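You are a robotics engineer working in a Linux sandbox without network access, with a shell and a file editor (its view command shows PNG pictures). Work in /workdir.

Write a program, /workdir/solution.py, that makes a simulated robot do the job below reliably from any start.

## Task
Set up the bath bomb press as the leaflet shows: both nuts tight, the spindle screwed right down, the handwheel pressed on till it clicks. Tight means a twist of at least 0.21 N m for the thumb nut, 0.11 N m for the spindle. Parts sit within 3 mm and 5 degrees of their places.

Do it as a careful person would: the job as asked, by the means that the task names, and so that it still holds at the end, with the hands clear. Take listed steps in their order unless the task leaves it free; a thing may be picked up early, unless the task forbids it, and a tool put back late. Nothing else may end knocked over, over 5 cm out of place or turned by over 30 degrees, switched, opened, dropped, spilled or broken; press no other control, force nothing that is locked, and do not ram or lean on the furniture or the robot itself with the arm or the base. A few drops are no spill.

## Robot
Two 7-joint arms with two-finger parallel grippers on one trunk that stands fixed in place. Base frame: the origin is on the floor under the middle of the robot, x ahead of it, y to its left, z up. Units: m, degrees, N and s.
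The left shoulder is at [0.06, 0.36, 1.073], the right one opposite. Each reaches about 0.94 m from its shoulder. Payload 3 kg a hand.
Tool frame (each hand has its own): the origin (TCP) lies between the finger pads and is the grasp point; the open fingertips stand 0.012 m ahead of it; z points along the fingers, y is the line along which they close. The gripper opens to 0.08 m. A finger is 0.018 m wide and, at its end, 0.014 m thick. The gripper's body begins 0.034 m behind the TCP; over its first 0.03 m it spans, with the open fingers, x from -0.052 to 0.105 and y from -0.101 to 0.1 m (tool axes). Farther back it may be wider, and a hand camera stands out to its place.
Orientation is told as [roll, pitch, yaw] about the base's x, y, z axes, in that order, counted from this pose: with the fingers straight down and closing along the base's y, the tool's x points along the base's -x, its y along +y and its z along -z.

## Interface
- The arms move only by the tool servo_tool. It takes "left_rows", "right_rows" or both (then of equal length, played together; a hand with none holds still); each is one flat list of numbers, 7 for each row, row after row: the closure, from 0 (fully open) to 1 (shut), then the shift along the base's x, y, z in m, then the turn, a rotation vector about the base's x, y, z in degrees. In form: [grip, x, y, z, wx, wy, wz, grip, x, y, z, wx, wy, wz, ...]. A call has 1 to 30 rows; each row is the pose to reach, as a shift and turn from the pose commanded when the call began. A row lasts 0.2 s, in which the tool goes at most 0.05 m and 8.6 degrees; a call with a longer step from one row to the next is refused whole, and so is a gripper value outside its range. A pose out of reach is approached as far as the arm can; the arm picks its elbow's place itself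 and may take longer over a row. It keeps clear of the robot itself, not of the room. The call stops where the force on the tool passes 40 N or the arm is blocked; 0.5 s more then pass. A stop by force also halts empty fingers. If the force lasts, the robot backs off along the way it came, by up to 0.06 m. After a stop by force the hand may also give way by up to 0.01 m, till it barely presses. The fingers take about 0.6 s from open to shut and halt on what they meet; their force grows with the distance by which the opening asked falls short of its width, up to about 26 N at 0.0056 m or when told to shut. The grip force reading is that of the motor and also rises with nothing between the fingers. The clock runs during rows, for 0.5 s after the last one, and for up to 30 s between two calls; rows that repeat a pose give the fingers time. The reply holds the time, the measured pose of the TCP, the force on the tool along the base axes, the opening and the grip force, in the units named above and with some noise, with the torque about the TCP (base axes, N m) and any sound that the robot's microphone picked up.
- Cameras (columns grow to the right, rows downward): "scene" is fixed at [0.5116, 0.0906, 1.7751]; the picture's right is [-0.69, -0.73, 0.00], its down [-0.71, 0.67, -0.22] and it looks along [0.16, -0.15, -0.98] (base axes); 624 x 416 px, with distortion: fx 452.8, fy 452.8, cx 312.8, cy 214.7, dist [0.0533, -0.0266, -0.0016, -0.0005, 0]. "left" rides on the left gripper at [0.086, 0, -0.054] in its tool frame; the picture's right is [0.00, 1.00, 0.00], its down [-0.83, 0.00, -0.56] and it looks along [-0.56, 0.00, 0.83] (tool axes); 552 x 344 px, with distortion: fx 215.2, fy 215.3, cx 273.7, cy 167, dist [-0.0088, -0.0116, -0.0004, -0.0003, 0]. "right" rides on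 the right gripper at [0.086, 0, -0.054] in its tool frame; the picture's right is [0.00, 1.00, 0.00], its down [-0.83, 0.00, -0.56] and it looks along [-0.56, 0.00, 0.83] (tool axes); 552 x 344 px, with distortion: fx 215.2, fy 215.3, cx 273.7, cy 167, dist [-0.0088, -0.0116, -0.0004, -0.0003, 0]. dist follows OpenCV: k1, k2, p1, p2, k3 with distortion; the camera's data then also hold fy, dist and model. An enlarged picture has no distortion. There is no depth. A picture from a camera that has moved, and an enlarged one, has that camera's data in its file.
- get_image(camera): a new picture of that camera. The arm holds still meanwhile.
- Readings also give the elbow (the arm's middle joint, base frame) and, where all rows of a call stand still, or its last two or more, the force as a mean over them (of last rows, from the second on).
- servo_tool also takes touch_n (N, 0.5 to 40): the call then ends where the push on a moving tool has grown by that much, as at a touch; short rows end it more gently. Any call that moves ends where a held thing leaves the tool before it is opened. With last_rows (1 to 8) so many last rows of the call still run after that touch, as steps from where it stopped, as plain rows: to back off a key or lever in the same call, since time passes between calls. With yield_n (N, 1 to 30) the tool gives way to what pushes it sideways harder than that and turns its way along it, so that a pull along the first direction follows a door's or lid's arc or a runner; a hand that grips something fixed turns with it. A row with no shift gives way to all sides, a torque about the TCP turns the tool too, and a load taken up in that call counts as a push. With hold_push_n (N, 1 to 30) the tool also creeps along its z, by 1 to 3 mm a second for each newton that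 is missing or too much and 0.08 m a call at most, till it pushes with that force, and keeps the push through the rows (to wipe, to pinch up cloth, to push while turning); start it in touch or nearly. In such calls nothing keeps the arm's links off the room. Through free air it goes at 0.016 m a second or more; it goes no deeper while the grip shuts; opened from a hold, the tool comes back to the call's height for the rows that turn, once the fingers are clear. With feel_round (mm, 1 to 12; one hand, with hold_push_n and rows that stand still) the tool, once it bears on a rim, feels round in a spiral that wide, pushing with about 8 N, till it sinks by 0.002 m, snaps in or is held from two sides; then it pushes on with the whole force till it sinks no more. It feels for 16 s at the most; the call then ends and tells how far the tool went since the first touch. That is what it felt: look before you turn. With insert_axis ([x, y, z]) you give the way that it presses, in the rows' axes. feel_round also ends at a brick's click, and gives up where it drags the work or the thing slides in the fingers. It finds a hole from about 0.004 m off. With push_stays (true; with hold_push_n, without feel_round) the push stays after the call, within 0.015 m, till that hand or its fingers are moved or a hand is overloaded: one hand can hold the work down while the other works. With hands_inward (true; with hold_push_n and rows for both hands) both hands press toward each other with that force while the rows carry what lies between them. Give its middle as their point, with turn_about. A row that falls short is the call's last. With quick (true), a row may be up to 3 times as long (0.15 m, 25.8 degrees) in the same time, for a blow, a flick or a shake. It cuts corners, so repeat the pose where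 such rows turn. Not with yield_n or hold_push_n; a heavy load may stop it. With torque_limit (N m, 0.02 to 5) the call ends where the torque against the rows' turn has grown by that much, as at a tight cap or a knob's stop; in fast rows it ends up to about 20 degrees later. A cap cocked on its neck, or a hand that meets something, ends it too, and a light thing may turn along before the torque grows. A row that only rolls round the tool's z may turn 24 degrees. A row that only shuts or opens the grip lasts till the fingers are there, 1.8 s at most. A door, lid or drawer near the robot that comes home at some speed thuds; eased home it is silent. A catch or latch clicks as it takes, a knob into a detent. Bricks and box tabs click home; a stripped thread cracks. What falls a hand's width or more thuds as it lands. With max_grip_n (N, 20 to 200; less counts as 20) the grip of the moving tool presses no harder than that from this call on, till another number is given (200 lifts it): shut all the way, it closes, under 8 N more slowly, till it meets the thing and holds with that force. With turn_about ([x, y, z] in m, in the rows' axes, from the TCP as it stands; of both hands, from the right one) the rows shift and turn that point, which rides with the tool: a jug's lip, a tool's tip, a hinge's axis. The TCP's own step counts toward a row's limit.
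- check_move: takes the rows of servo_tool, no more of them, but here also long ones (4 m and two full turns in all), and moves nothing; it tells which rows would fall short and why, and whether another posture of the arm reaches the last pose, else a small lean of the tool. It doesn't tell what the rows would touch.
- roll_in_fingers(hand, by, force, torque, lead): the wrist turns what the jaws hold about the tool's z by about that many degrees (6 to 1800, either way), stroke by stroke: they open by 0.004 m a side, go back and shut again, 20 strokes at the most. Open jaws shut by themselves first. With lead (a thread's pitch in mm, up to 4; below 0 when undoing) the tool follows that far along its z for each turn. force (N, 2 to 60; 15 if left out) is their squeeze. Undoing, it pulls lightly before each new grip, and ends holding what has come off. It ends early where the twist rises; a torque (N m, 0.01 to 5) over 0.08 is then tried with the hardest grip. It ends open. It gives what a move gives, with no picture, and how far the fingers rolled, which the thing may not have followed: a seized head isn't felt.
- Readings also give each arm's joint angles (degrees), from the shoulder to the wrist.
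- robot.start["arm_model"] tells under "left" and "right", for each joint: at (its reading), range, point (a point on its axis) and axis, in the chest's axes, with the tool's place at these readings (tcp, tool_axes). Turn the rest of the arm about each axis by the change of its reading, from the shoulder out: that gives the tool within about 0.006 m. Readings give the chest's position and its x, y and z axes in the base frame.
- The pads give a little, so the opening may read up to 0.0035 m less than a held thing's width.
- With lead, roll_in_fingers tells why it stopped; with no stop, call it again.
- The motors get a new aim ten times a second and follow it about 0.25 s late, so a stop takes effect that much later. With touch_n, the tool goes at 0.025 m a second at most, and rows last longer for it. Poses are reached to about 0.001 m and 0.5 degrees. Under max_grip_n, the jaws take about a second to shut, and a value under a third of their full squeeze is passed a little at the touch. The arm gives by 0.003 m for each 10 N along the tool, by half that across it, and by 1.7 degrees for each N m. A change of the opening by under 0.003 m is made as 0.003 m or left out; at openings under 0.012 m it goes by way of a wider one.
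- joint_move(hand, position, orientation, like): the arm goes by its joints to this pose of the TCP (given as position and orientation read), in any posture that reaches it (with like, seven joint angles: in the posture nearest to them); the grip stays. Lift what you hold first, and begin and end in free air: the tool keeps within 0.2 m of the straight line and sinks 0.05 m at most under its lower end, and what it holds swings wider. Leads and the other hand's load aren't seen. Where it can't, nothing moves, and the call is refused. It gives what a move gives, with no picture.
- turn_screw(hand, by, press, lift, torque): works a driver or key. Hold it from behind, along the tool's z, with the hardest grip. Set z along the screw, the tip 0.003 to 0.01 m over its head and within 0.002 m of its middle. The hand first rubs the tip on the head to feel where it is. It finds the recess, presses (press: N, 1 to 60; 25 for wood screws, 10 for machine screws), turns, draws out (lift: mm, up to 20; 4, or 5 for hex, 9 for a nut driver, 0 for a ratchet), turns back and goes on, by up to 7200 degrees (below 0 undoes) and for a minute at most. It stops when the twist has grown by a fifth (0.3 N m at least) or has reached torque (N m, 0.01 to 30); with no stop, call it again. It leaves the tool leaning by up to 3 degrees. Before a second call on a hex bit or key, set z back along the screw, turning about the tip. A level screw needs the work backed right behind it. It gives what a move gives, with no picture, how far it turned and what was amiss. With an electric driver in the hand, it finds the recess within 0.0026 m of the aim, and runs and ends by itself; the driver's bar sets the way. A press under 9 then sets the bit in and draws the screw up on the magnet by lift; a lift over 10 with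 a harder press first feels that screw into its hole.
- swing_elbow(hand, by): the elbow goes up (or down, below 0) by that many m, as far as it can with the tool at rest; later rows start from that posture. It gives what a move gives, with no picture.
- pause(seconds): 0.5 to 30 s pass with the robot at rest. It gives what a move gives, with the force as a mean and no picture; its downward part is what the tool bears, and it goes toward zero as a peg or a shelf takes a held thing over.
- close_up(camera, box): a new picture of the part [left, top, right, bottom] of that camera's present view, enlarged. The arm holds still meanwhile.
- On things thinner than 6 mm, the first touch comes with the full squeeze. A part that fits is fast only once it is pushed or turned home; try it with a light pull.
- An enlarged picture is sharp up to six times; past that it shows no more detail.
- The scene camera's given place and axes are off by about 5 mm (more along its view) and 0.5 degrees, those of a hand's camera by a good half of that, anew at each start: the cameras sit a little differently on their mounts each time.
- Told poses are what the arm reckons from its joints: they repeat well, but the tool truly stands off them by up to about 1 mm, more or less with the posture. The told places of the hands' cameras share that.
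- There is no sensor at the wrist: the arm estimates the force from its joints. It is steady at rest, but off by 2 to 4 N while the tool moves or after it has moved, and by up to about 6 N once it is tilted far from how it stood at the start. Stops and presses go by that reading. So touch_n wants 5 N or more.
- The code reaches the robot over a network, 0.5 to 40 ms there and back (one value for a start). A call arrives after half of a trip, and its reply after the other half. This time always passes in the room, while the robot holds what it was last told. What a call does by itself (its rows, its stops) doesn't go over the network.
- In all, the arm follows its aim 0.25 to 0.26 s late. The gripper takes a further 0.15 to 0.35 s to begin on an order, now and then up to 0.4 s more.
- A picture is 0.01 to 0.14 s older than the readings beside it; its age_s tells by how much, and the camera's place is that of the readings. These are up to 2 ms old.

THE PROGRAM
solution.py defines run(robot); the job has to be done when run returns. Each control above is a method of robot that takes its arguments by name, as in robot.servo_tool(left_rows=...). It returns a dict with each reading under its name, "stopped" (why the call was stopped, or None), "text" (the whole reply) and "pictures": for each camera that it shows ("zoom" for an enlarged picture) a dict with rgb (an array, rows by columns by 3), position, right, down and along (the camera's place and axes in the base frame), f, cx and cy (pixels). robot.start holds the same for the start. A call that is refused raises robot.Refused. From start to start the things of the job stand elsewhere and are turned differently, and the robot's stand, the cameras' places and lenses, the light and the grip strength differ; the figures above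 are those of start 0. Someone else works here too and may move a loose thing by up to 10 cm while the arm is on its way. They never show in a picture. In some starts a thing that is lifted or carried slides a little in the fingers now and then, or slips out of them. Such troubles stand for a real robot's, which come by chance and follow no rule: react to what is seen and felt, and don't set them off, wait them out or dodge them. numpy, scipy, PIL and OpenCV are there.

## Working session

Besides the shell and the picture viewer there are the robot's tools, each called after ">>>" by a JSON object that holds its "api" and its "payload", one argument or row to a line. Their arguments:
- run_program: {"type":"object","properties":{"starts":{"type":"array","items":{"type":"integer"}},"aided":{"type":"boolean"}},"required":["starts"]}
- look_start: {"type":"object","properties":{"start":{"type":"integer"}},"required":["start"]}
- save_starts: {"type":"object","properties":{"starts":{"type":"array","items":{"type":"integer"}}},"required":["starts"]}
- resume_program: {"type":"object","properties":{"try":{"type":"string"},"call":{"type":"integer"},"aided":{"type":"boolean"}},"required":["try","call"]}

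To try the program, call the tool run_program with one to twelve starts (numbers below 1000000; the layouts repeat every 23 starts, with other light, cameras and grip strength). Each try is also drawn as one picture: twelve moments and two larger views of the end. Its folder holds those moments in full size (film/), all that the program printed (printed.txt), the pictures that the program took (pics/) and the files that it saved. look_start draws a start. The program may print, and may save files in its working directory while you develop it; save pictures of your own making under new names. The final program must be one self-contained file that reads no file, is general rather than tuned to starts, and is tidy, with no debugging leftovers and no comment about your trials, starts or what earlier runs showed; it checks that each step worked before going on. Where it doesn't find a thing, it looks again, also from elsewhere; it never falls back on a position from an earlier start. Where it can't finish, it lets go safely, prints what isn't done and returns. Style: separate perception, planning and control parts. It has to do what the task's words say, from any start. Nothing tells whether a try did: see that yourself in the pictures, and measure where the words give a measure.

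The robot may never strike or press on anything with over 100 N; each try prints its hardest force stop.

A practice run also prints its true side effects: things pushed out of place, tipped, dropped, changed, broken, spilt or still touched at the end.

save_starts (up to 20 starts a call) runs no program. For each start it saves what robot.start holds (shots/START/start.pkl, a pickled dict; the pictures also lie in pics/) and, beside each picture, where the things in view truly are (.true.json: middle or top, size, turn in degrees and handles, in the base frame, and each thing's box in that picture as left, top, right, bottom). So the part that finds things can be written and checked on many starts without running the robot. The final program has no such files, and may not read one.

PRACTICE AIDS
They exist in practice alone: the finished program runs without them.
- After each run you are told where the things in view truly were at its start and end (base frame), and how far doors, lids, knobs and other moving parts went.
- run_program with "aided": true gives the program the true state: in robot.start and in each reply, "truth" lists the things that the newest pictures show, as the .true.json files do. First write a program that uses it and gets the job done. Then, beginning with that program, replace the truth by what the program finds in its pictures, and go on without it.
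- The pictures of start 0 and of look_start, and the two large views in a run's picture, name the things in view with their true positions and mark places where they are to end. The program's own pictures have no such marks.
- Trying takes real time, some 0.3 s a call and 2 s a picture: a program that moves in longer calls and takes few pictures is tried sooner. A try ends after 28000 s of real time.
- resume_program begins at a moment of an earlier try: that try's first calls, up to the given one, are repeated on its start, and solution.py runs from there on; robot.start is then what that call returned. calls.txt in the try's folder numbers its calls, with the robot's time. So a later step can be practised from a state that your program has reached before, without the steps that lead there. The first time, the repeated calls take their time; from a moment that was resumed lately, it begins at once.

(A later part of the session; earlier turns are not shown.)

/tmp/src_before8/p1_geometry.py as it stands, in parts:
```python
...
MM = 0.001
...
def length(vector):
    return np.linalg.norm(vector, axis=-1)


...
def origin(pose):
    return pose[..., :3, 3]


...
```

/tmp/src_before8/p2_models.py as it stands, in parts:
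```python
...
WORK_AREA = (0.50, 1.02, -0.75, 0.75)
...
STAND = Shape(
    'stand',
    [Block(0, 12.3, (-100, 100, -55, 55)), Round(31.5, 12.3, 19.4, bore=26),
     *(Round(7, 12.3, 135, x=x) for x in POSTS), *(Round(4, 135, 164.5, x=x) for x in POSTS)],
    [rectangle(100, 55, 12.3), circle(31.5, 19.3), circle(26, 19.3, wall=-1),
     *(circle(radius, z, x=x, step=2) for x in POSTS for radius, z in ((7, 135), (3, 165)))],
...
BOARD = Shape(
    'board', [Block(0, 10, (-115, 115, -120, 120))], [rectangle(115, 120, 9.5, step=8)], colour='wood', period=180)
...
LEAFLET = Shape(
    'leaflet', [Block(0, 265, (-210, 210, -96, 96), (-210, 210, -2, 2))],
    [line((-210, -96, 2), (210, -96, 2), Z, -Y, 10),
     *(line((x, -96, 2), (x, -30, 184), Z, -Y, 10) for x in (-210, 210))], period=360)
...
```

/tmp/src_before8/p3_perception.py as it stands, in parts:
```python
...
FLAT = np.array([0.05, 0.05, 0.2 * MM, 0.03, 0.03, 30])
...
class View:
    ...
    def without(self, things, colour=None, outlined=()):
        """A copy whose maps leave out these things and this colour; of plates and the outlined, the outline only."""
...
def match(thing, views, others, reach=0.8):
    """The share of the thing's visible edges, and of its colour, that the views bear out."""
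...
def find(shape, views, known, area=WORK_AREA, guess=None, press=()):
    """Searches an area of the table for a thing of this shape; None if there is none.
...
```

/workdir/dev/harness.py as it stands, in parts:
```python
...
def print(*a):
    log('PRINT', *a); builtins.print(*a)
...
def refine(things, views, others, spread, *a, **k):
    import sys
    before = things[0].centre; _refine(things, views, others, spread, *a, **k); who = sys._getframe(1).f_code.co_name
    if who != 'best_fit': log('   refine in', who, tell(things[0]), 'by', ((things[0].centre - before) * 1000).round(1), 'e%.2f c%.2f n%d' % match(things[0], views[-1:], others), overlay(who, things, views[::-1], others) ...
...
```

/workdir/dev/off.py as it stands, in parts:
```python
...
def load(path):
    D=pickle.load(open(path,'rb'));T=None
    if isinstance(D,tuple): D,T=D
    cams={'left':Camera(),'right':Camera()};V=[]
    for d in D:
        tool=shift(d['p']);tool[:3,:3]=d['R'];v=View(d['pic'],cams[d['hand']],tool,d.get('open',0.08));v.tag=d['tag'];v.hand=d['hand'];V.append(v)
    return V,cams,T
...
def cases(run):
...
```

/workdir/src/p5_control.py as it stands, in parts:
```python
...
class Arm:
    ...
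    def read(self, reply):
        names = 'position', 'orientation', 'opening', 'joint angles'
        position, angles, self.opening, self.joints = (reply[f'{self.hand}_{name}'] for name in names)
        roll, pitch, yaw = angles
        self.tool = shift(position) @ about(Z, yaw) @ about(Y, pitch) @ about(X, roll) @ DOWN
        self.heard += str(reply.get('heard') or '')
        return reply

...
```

View /tmp/m.png

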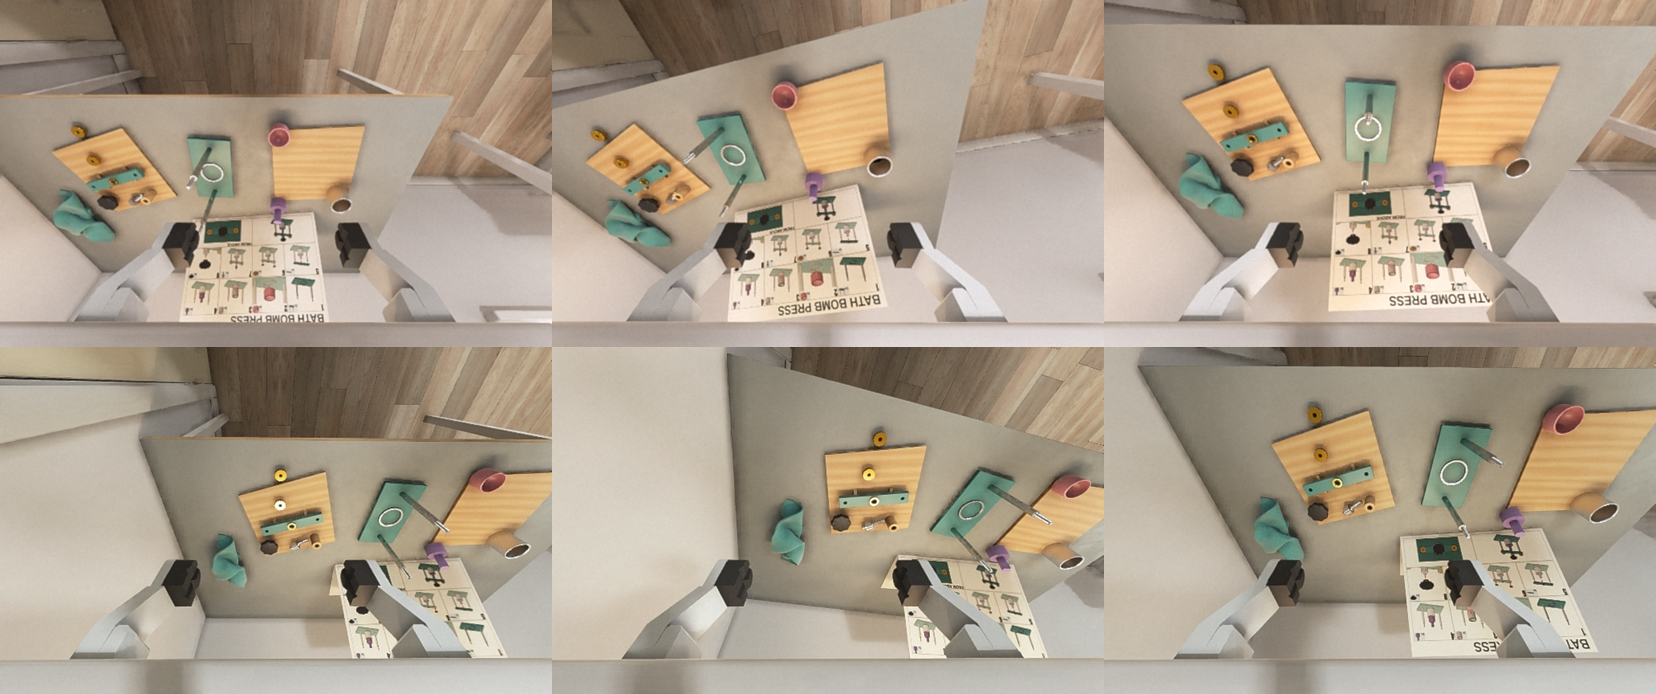

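```bash
cd /workdir && cat src/p3_*.py
```

```text
# ======================================================================================
# Perception
# ======================================================================================

# Bounds on log(red / green), log(blue / green) and log(green), against the table's grey.
COLOURS = {
    'teal': ((-2, -0.09), (-0.25, 0.25), (-2, 2)),
    'pink': ((0.29, 2), (-0.10, 0.25), (-2, 2)),
    'purple': ((0.05, 0.5), (0.15, 2), (-2, 2)),
    'brass': ((-0.2, 1), (-4, -0.56), (-2, 2)),
    'wood': ((0, 0.45), (-0.55, -0.14), (-1, 2)),
    'black': ((-0.25, 0.2), (-0.16, 0.2), (-4, -0.36)),
}
CLIPPED = 0.98

# How far a pose may be from its guess: shifts (m) and turns (degrees) along three axes.
FLAT = np.array([0.05, 0.05, 0.2 * MM, 0.03, 0.03, 30])
LOOSE = np.array([0.02, 0.02, 0.01, 20, 20, 20])
HELD = np.array([4 * MM, 0.3 * MM, 4 * MM, 0.7, 8, 1])
GUIDE = np.array([1.5 * MM, 1.5 * MM, 0.2 * MM, 0.05, 0.05, 0.5])
ON_THREAD = np.array([0.5 * MM, 0.5 * MM, 2 * MM, 0.05, 0.05, 0.5])
FIXED = np.array([0.01 * MM, 0.01 * MM, 0.01 * MM, 0.01, 0.01, 0.01])
MOUNT = np.array([2.5 * MM, 2.5 * MM, 4 * MM, 0.3, 0.3, 0.3])
RADIANS = np.array([1, 1, 1] + [np.pi / 180] * 3)

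Match = namedtuple('Match', 'edges colour count')
Sighting = namedtuple('Sighting', 'points gradients offsets strengths scales')


def moved(pose, twist, point):
    return shift(twist[:3]) @ turn_in_place(pose, twist[3:], point)


def sample(image, pixels):
    """The image's values at these pixels; zero outside it."""
    height, width = image.shape[:2]
    column, row = np.moveaxis(np.rint(np.clip(pixels, -1, 9999)).astype(int), -1, 0)
    inside = (column >= 0) & (row >= 0) & (column < width) & (row < height)
    values = image.reshape(height * width, -1)[np.where(inside, row * width + column, 0)]
    return values * inside[..., None], inside


class Camera:
    """What is learnt about a hand camera: the error of its mount, and its colour cast."""

    def __init__(self):
        self.mount = np.zeros(6)
        self.grey = np.zeros(3)

    def balance(self, views):
        spots = grid(np.arange(0.6, 0.95, 0.01), np.arange(-0.6, 0.6, 0.01), [TABLE])
        seen = [sample(view.logs[:240], view.project(spots)[0]) for view in views]
        logs = np.vstack([values[inside] for values, inside in seen])
        warmth = logs[:, 0] - logs[:, 2]
        low, high = np.percentile(warmth, [15, 50])
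        self.grey = np.median(logs[(warmth >= low) & (warmth <= high)], 0)


class View:
    """An undistorted picture from a hand camera."""

    def __init__(self, picture, camera, tool, opening):
        self.camera, self.tool = camera, tool
        self.hands = fingers(tool, opening)
        left, _, right = np.linalg.svd(np.transpose([picture[key] for key in ('right', 'down', 'along')]))
        self.told = shift(picture['position'])
        self.told[:3, :3] = left @ right
        self.focal, self.middle = picture['f'], np.array([picture['cx'], picture['cy']])
        self.rgb = picture['rgb']
        self.image = cv2.GaussianBlur(np.sqrt(self.rgb.astype(np.float32) / 255), (0, 0), 0.8)
        self.glare = self.image[..., 1] > CLIPPED
        self.heeded = np.ones(self.rgb.shape[:2], np.uint8)
        self.maps = {}

    @property
    def logs(self):
        return np.log(255 * self.image ** 2 + 8)

    @property
    def pose(self):
        return self.told @ shift(self.camera.mount[:3]) @ turn(self.camera.mount[3:])

    def project(self, points):
        local = to_local(self.pose, points)
        depth = np.maximum(local[..., 2:], 1e-3)
        return self.focal * local[..., :2] / depth + self.middle, depth[..., 0]

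    def scale(self, point):
        """Pixels to a metre at this point."""
        return self.focal / max(0.05, self.project(point)[1])

    def shows(self, point):
        return bool(sample(self.image, self.project(point)[0])[1])

    def without(self, things, colour=None, outlined=()):
        """A copy whose maps leave out these things and this colour; of plates and the outlined, the outline only."""
        view = copy.copy(self)
        view.heeded, view.maps = self.heeded.copy(), {}
        if colour:
            patches = cv2.blur(self.colour_map(colour), (9, 9)) > 0.6
            view.heeded[cv2.dilate(patches.astype(np.uint8), np.ones((15, 15))) > 0] = 0
        for thing in (*things, *self.hands):
            for solid in thing.shape.solids:
                pixels, depth = self.project(to_world(thing.pose, solid.skin(min(0.03, thing.shape.radius / 5))[0]))
                if (depth > 0.02).sum() < 3:
                    continue
                hull = cv2.convexHull(np.rint(pixels[depth > 0.02]).astype(np.int32))
                cv2.polylines(view.heeded, [hull], True, 0, 5)
                if solid not in PLATES and thing not in outlined:
                    cv2.fillConvexPoly(view.heeded, hull, 0)
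        return view

    def edge_map(self, blur):
        """Edges as vectors of twice their normal's angle, spread over some pixels."""
        level = max(0, round(2 * np.log2(blur)))
        if 'edges' not in self.maps:
            dx, dy = (cv2.Sobel(self.image, cv2.CV_32F, *order) / 4 for order in ((1, 0), (0, 1)))
            doubled = np.dstack([dot(dx, dx) - dot(dy, dy), 2 * dot(dx, dy)])
            power = length(doubled)
            angle = np.arctan2(doubled[..., 1], doubled[..., 0]) / 2
            rows, columns = np.indices(power.shape, np.float32)
            beside = [cv2.remap(power, columns + s * np.cos(angle), rows + s * np.sin(angle), cv2.INTER_LINEAR)
                      for s in (-1, 1)]
            ridge = (power >= np.maximum(*beside)) * self.heeded
            self.maps['edges'] = doubled * (ridge / (power + 0.05 ** 2))[..., None]
        if level not in self.maps:
            sigma = 2 ** (level / 2)
            field = cv2.GaussianBlur(self.maps['edges'], (0, 0), sigma) * np.float32(2.5 * sigma)
            self.maps[level] = field / np.maximum(length(field), 1)[..., None]
        return self.maps[level]

    def colour_map(self, colour):
        """How much each pixel has this colour. Steel has none, and shows by its edges."""
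        if colour is None:
            return length(self.edge_map(1))
        if colour not in self.maps:
            red, green, blue = np.moveaxis(self.logs - self.camera.grey, -1, 0)
            unseen_red = 0.25 * ((self.image[..., 0] > CLIPPED) & ~self.glare)
            margins = [np.minimum(value + extra - low, high - value) for value, extra, (low, high)
                       in zip((red - green, blue - green, green), (unseen_red, 0, 0), COLOURS[colour])]
            self.maps[colour] = np.clip(0.5 + np.min(margins, 0) / 0.08, 0, 1).astype(np.float32) * self.heeded
        return self.maps[colour]

    def nearest_edges(self, pixels, normals, reach):
        """How far along each normal the likeliest edge lies, and how strong it is."""
        half = int(np.clip(3 * reach.max(), 4, 60))
        steps = np.arange(-half - 2, half + 3)
        along = normals[:, ::-1] * (1, -1)
        profile = 0
        for aside in (-2, 0, 2):
            spots = ((pixels + aside * along)[:, None] + normals[:, None] * steps[:, None]).astype(np.float32)
            profile += cv2.remap(self.image, spots, None, cv2.INTER_LINEAR, borderMode=cv2.BORDER_REPLICATE) / 3
        slope = length(profile[:, 2:] - profile[:, :-2])
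        before, here, after = slope[:, :-2], slope[:, 1:-1], slope[:, 2:]
        steps = steps[2:-2]
        score = ((here >= before) & (here >= after)) * here ** 2 / (here ** 2 + 0.04 ** 2)
        score = score * np.exp(-0.5 * (steps / reach[:, None]) ** 2)
        best = np.arange(len(pixels)), score.argmax(1)
        between = 0.5 * (before - after)[best] / np.minimum((before - 2 * here + after)[best], -1e-6)
        return steps[best[1]] + np.clip(between, -0.5, 0.5), score[best]

    def unhidden(self, points, things):
        eye = origin(self.pose)
        seen = sample(self.image[4:-4, 4:-4, :1], self.project(points)[0] - 4)[1]
        for thing in (*things, *self.hands):
            if seen.any():
                seen[seen] = ~thing.hides(points[seen], eye)
        return seen

    def sight(self, thing, others, reach):
        """Pairs the thing's visible edge points with edges in the picture."""
        pose = self.pose
        points, tangents, facing = thing.shape.outline(to_local(thing.pose, origin(pose))[None])
        points, tangents = to_world(thing.pose, points[facing]), tangents[facing[0]] @ thing.pose[:3, :3].T
        seen = self.unhidden(points, [thing, *others])
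        if not seen.any():
            return None
        points, tangents = points[seen], tangents[seen]
        pixels, depth = self.project(points)
        across = np.cross(points - origin(pose), tangents) @ pose[:3, :3]
        across /= length(across[:, :2])[:, None] + 1e-12
        scales = self.focal / depth
        offsets, strengths = self.nearest_edges(pixels, across[:, :2], np.maximum(reach * scales, 1.2))
        return Sighting(points, scales[:, None] * across @ pose[:3, :3].T, offsets, strengths, scales)


def refine(things, views, others, spread, reaches=(4, 2.5, 1.5, 1, 0.7), axes=np.eye(4), cameras=()):
    """Moves the things till their edges lie on those in the views.

    spread holds each near its guess, along the given axes. reaches (mm) is how far to
    look for edges in each round. The mounts of the listed cameras are corrected as well.
    """
    guesses = [(thing.pose, thing.centre) for thing in things]
    state = np.concatenate([np.zeros(6 * len(things)), *(camera.mount for camera in cameras)])
    prior = np.diag(np.concatenate([np.tile(spread, len(things)), np.tile(MOUNT, len(cameras))]) ** -2.0)
    basis = axes[:3, :3]
    for reach in reaches:
        slopes, offsets, weights, noises = [], [], [], []
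        for view in views:
            for k, thing in enumerate(things):
                seen = view.sight(thing, [other for other in (*things, *others) if other is not thing], reach * MM)
                if seen is None:
                    continue
                slope = np.zeros((len(seen.points), len(state) // 6, 2, 3))
                lever = np.cross(seen.points - thing.centre, seen.gradients)
                slope[:, k] = np.stack([seen.gradients, lever], 1) @ basis
                if view.camera in cameras:
                    lever = np.cross(seen.points - origin(view.pose), seen.gradients)
                    slot = len(things) + cameras.index(view.camera)
                    slope[:, slot] = -np.stack([seen.gradients, lever], 1) @ view.pose[:3, :3]
                slopes.append(slope.reshape(len(slope), -1) * np.tile(RADIANS, len(state) // 6))
                offsets.append(seen.offsets)
                weights.append(seen.strengths)
                noises.append(np.hypot(0.6, 0.2 * reach * MM * seen.scales))
        if not slopes:
            return
        slope, offset, weight, noise = map(np.concatenate, (slopes, offsets, weights, noises))
        step, trust = np.zeros(len(state)), np.ones(len(offset))
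        for _ in range(5):
            weighted = slope.T * (0.15 * weight * trust / noise ** 2)
            step = np.linalg.solve(weighted @ slope + prior, weighted @ offset - prior @ state)
            trust = 1 / (1 + ((offset - slope @ step) / noise) ** 2)
        state = state + step
        twists = state.reshape(-1, 6)
        for thing, (pose, centre), twist in zip(things, guesses, twists):
            thing.pose = moved(pose, (twist.reshape(2, 3) @ basis.T).ravel(), centre)
        for camera, twist in zip(cameras, twists[len(things):]):
            camera.mount = twist


def match(thing, views, others, reach=0.8):
    """The share of the thing's visible edges, and of its colour, that the views bear out."""
    others = [other for other in others if other is not thing]
    strengths, coloured, heeded, visible = [np.zeros(0)], 0, 0, 0
    for view in views:
        seen = view.sight(thing, others, reach * MM)
        if seen is None:
            continue
        strengths.append(seen.strengths)
        if thing.shape.colour:
            points, normals = thing.shape.body
            points = to_world(thing.pose, points - MM * normals)
            facing = dot(unit(origin(view.pose) - points), normals @ thing.pose[:3, :3].T) > 0.3
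            pixels = view.project(points[facing & view.unhidden(points, others)])[0]
            layers = view.colour_map(thing.shape.colour), view.glare, view.heeded
            colour, glare, heed = (sample(layer, pixels)[0] for layer in layers)
            coloured += np.maximum(colour, 0.5 * glare * heed).sum()
            heeded += heed.sum()
            visible += len(pixels)
    strengths = np.concatenate(strengths)
    colour = coloured / max(heeded, 0.35 * visible) if visible else 1.0
    return Match(strengths.sum() / (len(strengths) + 3), colour, len(strengths))


def agreement(shape, poses, views, blur):
    """A quick score for many poses of a shape, which ignores what hides what."""
    body, normals = (values[::max(1, len(values) // 30)] for values in shape.body)
    scores = []
    for batch in np.array_split(poses, len(poses) // 2000 + 1):
        edges = colour = edge_count = colour_count = 0
        for view in views:
            to_camera = relative(view.pose, batch)
            eyes = -np.einsum('nji,nj->ni', to_camera[:, :3, :3], origin(to_camera))
            points, tangents, facing = shape.outline(eyes, rough=True)
            to_camera = to_camera.astype(np.float32)
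            points = to_world(to_camera, points.astype(np.float32))
            tangents = tangents.astype(np.float32) @ np.swapaxes(to_camera[:, :3, :3], 1, 2)
            flat = points[..., :2] / np.maximum(points[..., 2:], 1e-3)
            du, dv = np.moveaxis(tangents[..., :2] - flat * tangents[..., 2:], -1, 0)
            field = view.edge_map(blur * view.scale(np.median(origin(poses), 0)))
            field = sample(field, view.focal * flat + view.middle)[0]
            response = (field[..., 0] * (dv * dv - du * du) - 2 * field[..., 1] * du * dv) / (du * du + dv * dv + 1e-9)
            edges, edge_count = edges + dot(response, facing), edge_count + facing.sum(1)
            if shape.colour:
                facing = eyes @ normals.T > dot(normals, body)
                points = to_world(to_camera, body - 2 * MM * normals)
                pixels = view.focal * points[..., :2] / np.maximum(points[..., 2:], 1e-3) + view.middle
                colour = colour + dot(sample(view.colour_map(shape.colour), pixels)[0][..., 0], facing)
                colour_count = colour_count + facing.sum(1)
        scores.append(edges / (edge_count + 5) + 0.5 * colour / (colour_count + 1))
    return np.concatenate(scores)


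def grounded(shape, turns):
    """These attitudes, as poses that rest on a level surface with the centre over its origin."""
    lowest = to_world(turns, shape.skin)[..., 2].min(1)
    return shift(-(turns[:, :3, :3] @ shape.centre) * (1, 1, 0) - lowest[:, None] * Z) @ turns


def attitudes(shape, tilts, step):
    """The ways a shape may rest at these tilts."""
    fine = np.degrees(2 * step / shape.radius)
    rests = []
    for tilt in tilts:
        ways = spaced(0, 360, fine / max(1e-3, np.sin(np.radians(tilt))))
        spins = spaced(0, shape.period, fine)
        rests += [about(Z, way) @ about(Y, tilt) @ about(Z, spin) for way in ways for spin in spins]
    rests = grounded(shape, np.array(rests))
    if shape is LEAFLET:
        return rests[axis_of(rests, 1)[:, 0] > 0.8]
    return np.concatenate([rests, shift(RAIL_HEIGHT * Z) @ rests]) if shape is CROSSBAR else rests


def floor_under(points, things):
    """The height of the table, board or stand under these points."""
    floor = np.full(points.shape[:-1], TABLE)
    for thing in things:
        plate = thing.shape.solids[0]
        if plate in PLATES:
            over = plate.distance(to_local(thing.pose, points) * (1, 1, 0) + 5 * MM * Z) < 0
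            floor[over] = TABLE + plate.levels[-1]
    return floor


def perches(things, area, step):
    """Points on the upper faces of these things, within an area."""
    points = [to_world(thing.pose, skin[normals[:, 2] > 0.9]) for thing in things
              for skin, normals in (solid.skin(step) for solid in thing.shape.solids if solid not in PLATES)]
    points = np.vstack([np.zeros((0, 3)), *points])
    return points[((points[:, :2] > area[::2]) & (points[:, :2] < area[1::2])).all(1)]


def likely_spots(shape, views, area, known, step, press):
    """Free places on the table, the boards or the press where the views show something of the shape's kind."""
    spots = grid(np.arange(area[0], area[1], step), np.arange(area[2], area[3], step), [TABLE])
    if shape.tilts is None:
        if shape.colour is None:
            return spots
        middles = spots + 0.01 * Z
    else:
        spots[:, 2] = floor_under(spots, known)
        spots = np.vstack([spots, perches(press, area, step)])
        middles = spots + (0.014 if shape is SPINDLE else 1.4 * shape.centre[2]) * Z
    total = count = 0
    for view in views:
        blur = min(shape.radius / 4, 0.01) * view.scale(middles.mean(0))
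        cue = cv2.GaussianBlur(view.colour_map(shape.colour), (0, 0), blur)
        values, inside = sample(cue, view.project(middles)[0])
        total, count = total + values[:, 0], count + inside
    cue = total / np.maximum(count, min(2, len(views)))
    for thing in known:
        if shape.tilts is None:
            cue[thing.distance(spots + 5 * MM * Z) < 0.04] = 0
        elif thing.shape not in (BOARD, STAND):
            cue[thing.distance(spots + 0.012 * Z) < 3 * MM] = 0
    best = np.argsort(-cue)[:2500 if press else 1500]
    least = 0.5 if shape is SPINDLE and not press else 0.25
    return spots[best[cue[best] > least * cue.max()]] if cue.max() > 0.1 else spots[:0]


def overlap(shape, poses, things):
    """By how much a shape at each of these poses sinks deeper into the things than the models are rough."""
    points = to_world(poses, shape.skin[::1 + len(shape.skin) // 100])
    return np.max([np.zeros(len(poses)), *(-2 * MM - thing.distance(points).min(1) for thing in things)], 0)


def distinct(shape, poses, scores, count):
    """The best poses that differ from each other."""
    centres, chosen = to_world(poses, shape.centre[None])[:, 0], []
    scores = scores.copy()
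    while len(chosen) < count and scores.max() > -9:
        best = scores.argmax()
        chosen.append(poses[best])
        alike = angle_between(axis_of(poses), axis_of(poses[best])) < 35
        if shape.period >= 180:
            alike &= np.abs(axis_of(poses, 0) @ axis_of(poses[best], 0)) > 0.9
        scores[alike & (length(centres - centres[best]) < 0.3 * shape.radius)] = -9
    return np.array(chosen)


def climb(shape, poses, views, step):
    """Improves each pose by trying small changes of it, ever finer."""
    random = np.random.default_rng(0)
    free = np.array([1, 1, 0.8, 0.25, 0.25, 1] if shape.tilts else [1, 1, 0, 0, 0, 1])
    for size in step * np.array([1, 0.8, 0.6, 0.45, 0.3]):
        sizes = np.repeat([size, np.degrees(size / shape.radius)], 3)
        twists = random.normal(size=(len(poses), 50, 6)) * free * 0.7 * sizes
        twists[:, 0] = 0
        centres = to_world(poses, shape.centre[None])
        trials = shift(twists[..., :3] + centres) @ turn(twists[..., 3:]) @ shift(-centres) @ poses[:, None]
        scores = agreement(shape, trials.reshape(-1, 4, 4), views, 0.7 * size).reshape(len(poses), -1)
        poses = trials[np.arange(len(poses)), scores.argmax(1)]
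    return poses, scores.max(1)


def merit(thing, found, views):
    """Favours the pose that explains the most. Ridges fit many poses, so there the area covered counts."""
    value = (found.edges * min(1, 0.5 + found.colour) - 0.4) * np.sqrt(found.count)
    if thing.shape is SPINDLE:
        for view in views:
            scale = view.scale(thing.centre) * MM
            covered = view.heeded - view.without([thing]).heeded
            value += (covered * (view.colour_map(None) - 0.2)).sum() / scale ** 2 / 60
    return value


def convincing(found):
    return found.edges > 0.5 and found.colour > 0.3 and found.count >= 20


def doubtful(found):
    return found.edges < 0.42 and found.count >= 20


def absent(found):
    return found.edges < 0.25 and found.count >= 20


def unrest(thing, known):
    """How far a part floats over, or sinks into, whatever it could rest on."""
    points = to_world(thing.pose, thing.shape.skin)
    return abs(min([points[:, 2].min() - TABLE, *(other.distance(points).min() for other in known)]))


def best_fit(shape, poses, views, known, step, spread, axes=np.eye(4), resting=False):
    """The best fitting thing that grows out of these poses; None if none convinces."""
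    def grown(pose):
        thing = Thing(shape, pose)
        refine([thing], views, known, spread, np.array([0.6, 0.4, 0.3, 0.2, 0.15, 0.12]) * step / MM, axes)
        found = match(thing, views, known, step / MM / 6)
        doubt = 0.5 * max(0, unrest(thing, known) / MM - 3) if resting else 0
        return merit(thing, found, views) - doubt, thing, found

    _, thing, found = best = max(map(grown, poses), key=lambda fit: fit[0])
    if resting and shape in (NUT, WHEEL):
        disc = shape.solids[0]
        flipped = thing.pose @ shift((disc.low + disc.high) * Z) @ about(X, 180)
        _, thing, found = max(best, grown(flipped), key=lambda fit: fit[0])
    return thing if convincing(found) else None


def likely_poses(shape, tilts, spots, views, step, press):
    """The few poses, at these spots and about these tilts, that best agree with the views."""
    seeds = (shift(spots)[:, None] @ attitudes(shape, tilts, step)).reshape(-1, 4, 4)
    scores = agreement(shape, seeds, views, 0.8 * step)
    if press:
        best = np.argsort(-scores)[:3000]
        seeds, scores = seeds[best], scores[best] - 20 * overlap(shape, seeds[best], press)
    seeds, scores = climb(shape, distinct(shape, seeds, scores, 14), views, step)
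    return list(distinct(shape, seeds, scores - 20 * overlap(shape, seeds, press), 5))


def find(shape, views, known, area=WORK_AREA, guess=None, press=()):
    """Searches an area of the table for a thing of this shape; None if there is none.

    Where the press's parts are given, the search covers them too, as after a fall.
    """
    if not views:
        return None
    step = float(np.clip(shape.radius / 12, 5 * MM, 15 * MM))
    outlined = [thing for thing in press if thing.shape is not shape]
    views = [view.without(known, 'teal' if shape.colour is None and shape.tilts and not press else None, outlined)
             for view in views]
    spots = likely_spots(shape, views, area, known, step, press)
    poses = [] if guess is None else [guess]
    # The spindle's ridges also fit wrong leans, which must not crowd out the usual one.
    for tilts in (shape.tilts[:1], shape.tilts[1:]) if shape is SPINDLE else [shape.tilts or (0,)]:
        poses += likely_poses(shape, tilts, spots, views, step, press) if len(spots) else []
    spread = LOOSE if shape.tilts else FLAT
    found = poses and best_fit(shape, poses, views, known, step, spread, resting=bool(shape.tilts))
    return found if found and overlap(shape, found.pose[None], press)[0] < 2 * MM else None


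def refit(thing, views, known, spread, scatter=3 * MM, turns=(0,)):
    """Measures a thing that is close to where it was; tells whether it was there."""
    others = [other for other in known if other is not thing]
    offsets = scatter * np.array([(0, 0, 0), X, -X, Y, -Y])
    poses = [shift(offset) @ thing.pose @ about(Z, angle) for angle in turns for offset in offsets]
    found = best_fit(thing.shape, poses, views, others, max(5 * MM, scatter), spread)
    if found:
        thing.pose = found.pose
    return bool(found)


def steadied(view, landmarks, others):
    """A copy of a view whose camera is placed by the landmarks in it."""
    view = copy.copy(view)
    view.told, view.camera = view.pose, copy.copy(view.camera)
    view.camera.mount = np.zeros(6)
    refine(landmarks, [view], others, FIXED, (3, 2, 1.5, 1, 0.7), cameras=[view.camera])
    return view


def gauge(held, views, known):
    """The held part's pose in the frame of the first view's tool, after any slide; None if it isn't seen."""
    views, tool, shape = [view.without([]) for view in views], views[0].tool, held.shape
    x, z, pitch, skew = grid(*[np.arange(-12, 13, 3) * MM] * 2, np.arange(-30, 31, 7.5),
                             np.arange(-24, 25, 12) if shape is SPINDLE else [0]).T
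    slides = tool @ shift(np.outer(x, X) + np.outer(z, Z)) @ about(Z, skew) @ about(Y, pitch) @ held.pose
    poses = [tool @ held.pose, *distinct(shape, slides, agreement(shape, slides, views, 2 * MM), 3)]
    found = best_fit(shape, poses, views, known, 5 * MM, HELD, tool)
    return found and relative(tool, found.pose)


def find_fixtures(boards, views):
    """The holder and the rails that one of the boards carries."""
    frames = np.array([board.pose @ about(Z, half) for board in boards for half in (0, 180)])
    frame = frames[agreement(HOLDER, frames @ HOLDER_ON_BOARD, views, 3 * MM).argmax()]
    holder = Thing(HOLDER, frame @ HOLDER_ON_BOARD)
    return [holder, Thing(RAILS, frame)] if refit(holder, views, [], FLAT) else []


def find_table_edge(views, limit):
    """The table's near edge, with the x axis of its pose pointing across the table."""
    x, yaw = grid(np.arange(limit - 0.25, limit, 0.005), np.arange(-15, 15.1, 0.5)).T
    poses = shift(np.outer(x, X) + TABLE * Z) @ about(Z, yaw)
    return Thing(TABLE_EDGE, poses[agreement(TABLE_EDGE, poses, views, 4 * MM).argmax()])


def find_wall(views, edge):
    """The wall that the table's right end stands against; of likely lines, the nearest."""
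    poses = edge.pose @ shift(np.outer(np.arange(NEAREST_WALL, -0.9, -0.004), Y))
    scores = agreement(WALL, poses, views, 4 * MM)
    return Thing(WALL, poses[np.argmax(scores >= 0.7 * scores.max())])


def around(point, half):
    return point[0] - half, point[0] + half, point[1] - half, point[1] + half


class Scene:
    """Everything found so far, apart from what a hand holds."""

    def __init__(self):
        self.things, self.fitted = [], []
        self.stand = self.edge = None

    def add(self, thing):
        if thing:
            self.things.append(thing)
        return thing

    def forget(self, thing):
        self.things, self.fitted = self.others(thing), [part for part in self.fitted if part is not thing]

    @property
    def press(self):
        return [self.stand, *self.fitted]

    def others(self, thing):
        return [other for other in self.things if other is not thing]

    def table_around(self, point, half):
        """An area round a point that ends at the table's edge."""
        near, *rest = around(point, half)
        return max(near, origin(self.edge.pose)[0]) if self.edge else near, *rest

    def loose(self, shape):
        return [thing for thing in self.things if thing.shape is shape and thing not in self.fitted]

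    def riders(self, plate):
        """The things that rest on a board or on the stand."""
        return [thing for thing in self.others(plate)
                if thing.shape.solids[0] not in PLATES and floor_under(thing.centre[None], [plate])[0] > TABLE]

    def carry(self, things, change):
        for thing in things:
            thing.pose = change @ thing.pose
```

```bash
cd /workdir && for d in runs/04[3-7]_*; do echo -n "$d  "; grep -E "find +(leaflet|board|stand)" $d/log.txt | head -4 | sed -E 's/.*find +([a-z]+)( None)?.* (e[0-9.]+) (c[0-9.]+).*/\1\2 \3 \4;/' | tr '\n' ' '; echo; done
```

```text
runs/043_start12  
runs/044_start1  stand e0.63 c0.65; board e0.60 c0.70; board e0.59 c0.66; leaflet e0.60 c1.00; 
runs/044_start11  stand e0.70 c0.67; board e0.72 c0.66; board e0.65 c0.68; leaflet e0.51 c1.00; 
runs/044_start13  stand e0.75 c0.80; board e0.78 c0.62; board e0.71 c0.60; leaflet e0.72 c1.00; 
runs/044_start3  stand e0.71 c0.76; board e0.72 c0.58; board e0.68 c0.61; leaflet e0.73 c1.00; 
runs/045_start23  stand e0.73 c0.75; board e0.66 c0.71; board e0.64 c0.70; leaflet e0.68 c1.00; 
runs/045_start25  stand e0.65 c0.69; board e0.69 c0.62; board e0.62 c0.61; leaflet e0.59 c1.00; 
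runs/045_start27  stand e0.67 c0.74; board e0.71 c0.67; board e0.52 c0.69; leaflet e0.56 c1.00; 
runs/045_start28  stand e0.60 c0.68; board e0.61 c0.56; board e0.57 c0.50; leaflet e0.56 c1.00; 
runs/045_start29  stand e0.72 c0.69; board e0.70 c0.67; board e0.61 c0.68; leaflet e0.64 c1.00; 
runs/045_start37  stand e0.66 c0.68; board e0.63 c0.52; board e0.57 c0.68; leaflet e0.55 c1.00; 
runs/046_start25  stand e0.66 c0.68; board e0.69 c0.63; board e0.62 c0.61; leaflet e0.59 c1.00; 
runs/046_start30  stand e0.61 c0.76; board e0.60 c0.71; board e0.56 c0.65; leaflet e0.58 c1.00; 
runs/046_start31  stand e0.65 c0.66; board e0.66 c0.59; board e0.56 c0.57; leaflet e0.56 c1.00; 
runs/046_start32  stand e0.74 c0.80; board e0.76 c0.70; board e0.74 c0.66; leaflet e0.70 c1.00; 
runs/046_start33  stand e0.68 c0.76; board e0.77 c0.71; board e0.69 c0.65; leaflet e0.75 c1.00; 
runs/046_start38  stand e0.71 c0.70; board e0.67 c0.65; board e0.58 c0.56; leaflet e0.66 c1.00; 
runs/047_start24  stand e0.77 c0.68; board e0.69 c0.71; board e0.67 c0.65; leaflet e0.57 c1.00; 
runs/047_start31  stand e0.68 c0.66; board e0.68 c0.59; board e0.55 c0.57; leaflet e0.56 c1.00; 
runs/047_start47  stand e0.62 c0.66; board e0.66 c0.61; board e0.55 c0.66; leaflet e0.55 c1.00; 
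runs/047_start54  stand e0.58 c0.66; board e0.56 c0.61; board None e0.49 c0.60; leaflet None e0.50 c1.00; 
```

```bash
cd /workdir && cat > /tmp/sv.py <<'E'
import sys; A=sys.argv[1:]
exec(open('/workdir/dev/off.py').read())
for run in A:
    C=cases(run); V=C[0]['V'](); assert C[0]['shape']=='stand' and len(V)==6
    cams=[V[0].camera,V[3].camera]
    for k,v in enumerate(V): v.camera=cams[k//3]
    st=pickle.load(open('/workdir/runs/%s/state_s.pkl'%run,'rb'))
    things=[]; out=run
    for shape,area in ((STAND,WORK_AREA),(BOARD,WORK_AREA),(BOARD,WORK_AREA),(LEAFLET,(0.9,1.25,-.45,.45))):
        t=find(shape,V,things,area)
        if not t: out+=' | %s NONE'%shape.name; continue
        step=float(np.clip(shape.radius/12,5*MM,15*MM))
        m=match(t,[v.without(things) for v in V],things,step/MM/6); things.append(t)
        ref=[p for n,p,f in st['things'] if n==shape.name]
        d=min([length(origin(p)-origin(t.pose)) for p in ref],default=9)*1e3
        out+=' | %s e%.2f d%.1f'%(shape.name,m.edges,d)
        if shape is not LEAFLET: refine(things,V,[],FLAT,(6,4,3,2,1.5),cameras=cams)
    print(out,cams[0].mount.round(1),cams[1].mount.round(1),flush=True)
E
(python /tmp/sv.py 047_start54 047_start47 047_start31 044_start11 046_start38 > /tmp/a.txt 2>&1 &  python /tmp/sv.py 045_start27 045_start28 045_start37 046_start30 046_start33 > /tmp/b.txt 2>&1; wait); cat /tmp/a.txt /tmp/b.txt; for r in 047_start54 047_start47 045_start27; do grep "refine in survey" runs/$r/log.txt | sed 's/.*o[0-9]* \[//'; done
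```

```text
047_start54 | stand e0.58 d1.2 | board e0.74 d1.7 | board e0.66 d560.4 | leaflet e0.66 d9000.0 [ 0.  -0.  -0.   0.1 -0.2 -0.1] [-0.   0.  -0.  -0.1  0.5 -0.2]
047_start47 | stand e0.62 d2.8 | board e0.76 d1.0 | board e0.74 d3.5 | leaflet e0.64 d5.5 [-0.  -0.  -0.   0.1 -0.3 -0.1] [-0.  -0.  -0.  -0.1  0.2 -0.2]
047_start31 | stand e0.68 d1.7 | board e0.77 d1.9 | board e0.67 d1.7 | leaflet e0.55 d12.4 [ 0.  -0.  -0.   0.1  0.3 -0.3] [-0.   0.  -0.   0.1 -0.1 -0.5]
044_start11 | stand e0.70 d2.8 | board e0.75 d2.2 | board e0.72 d2.3 | leaflet e0.54 d1.8 [ 0.  -0.  -0.  -0.1  0.1  0. ] [-0.   0.  -0.  -0.   0.1 -0.1]
046_start38 | stand e0.71 d2.9 | board e0.72 d1.3 | board e0.67 d2.5 | leaflet e0.69 d3.4 [ 0.  -0.  -0.  -0.2  0.3 -0.2] [-0.  -0.  -0.   0.2  0.4  0.3]
045_start27 | stand e0.67 d6.5 | board e0.78 d2.7 | board e0.70 d1.5 | leaflet e0.66 d5.9 [-0.  -0.  -0.   0.2  0.1 -0. ] [ 0.  -0.  -0.   0.2  0.3  0.1]
045_start28 | stand e0.60 d2.1 | board e0.66 d3.0 | board e0.74 d3.8 | leaflet e0.64 d3.9 [ 0.   0.  -0.  -0.1  0.1  0. ] [-0.  -0.  -0.   0.2  0.  -0.3]
045_start37 | stand e0.66 d1.4 | board e0.69 d3.6 | board e0.65 d3.6 | leaflet e0.71 d2.4 [ 0.  -0.  -0.   0.1 -0.2  0.1] [-0.  -0.   0.  -0.3  0.3 -0.2]
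046_start30 | stand e0.61 d7.1 | board e0.70 d1.9 | board e0.71 d1.1 | leaflet e0.72 d8.5 [-0.  -0.  -0.   0.2 -0.2 -0. ] [-0.   0.   0.   0.3  0.1  0.2]
046_start33 | stand e0.68 d2.0 | board e0.79 d1.6 | board e0.77 d2.2 | leaflet e0.76 d1.3 [ 0.  -0.  -0.   0.   0.2 -0. ] [-0.  -0.  -0.   0.2  0.1 -0.1]
array([ 2.47, -2.92, -4.15,  0.03, -0.13,  0.18]), array([-0.17,  4.48, -0.4 , -0.13,  0.34, -0.03])]
array([ 1.54,  0.73,  0.45,  0.29, -0.28, -0.08]), array([-0.58,  0.76, -7.64,  0.03, -0.04, -0.16])]
array([-2.09, -2.91,  0.1 ,  0.2 ,  0.3 , -0.12]), array([ 3.65, -0.33, -2.13,  0.04,  0.37, -0.11])]
```

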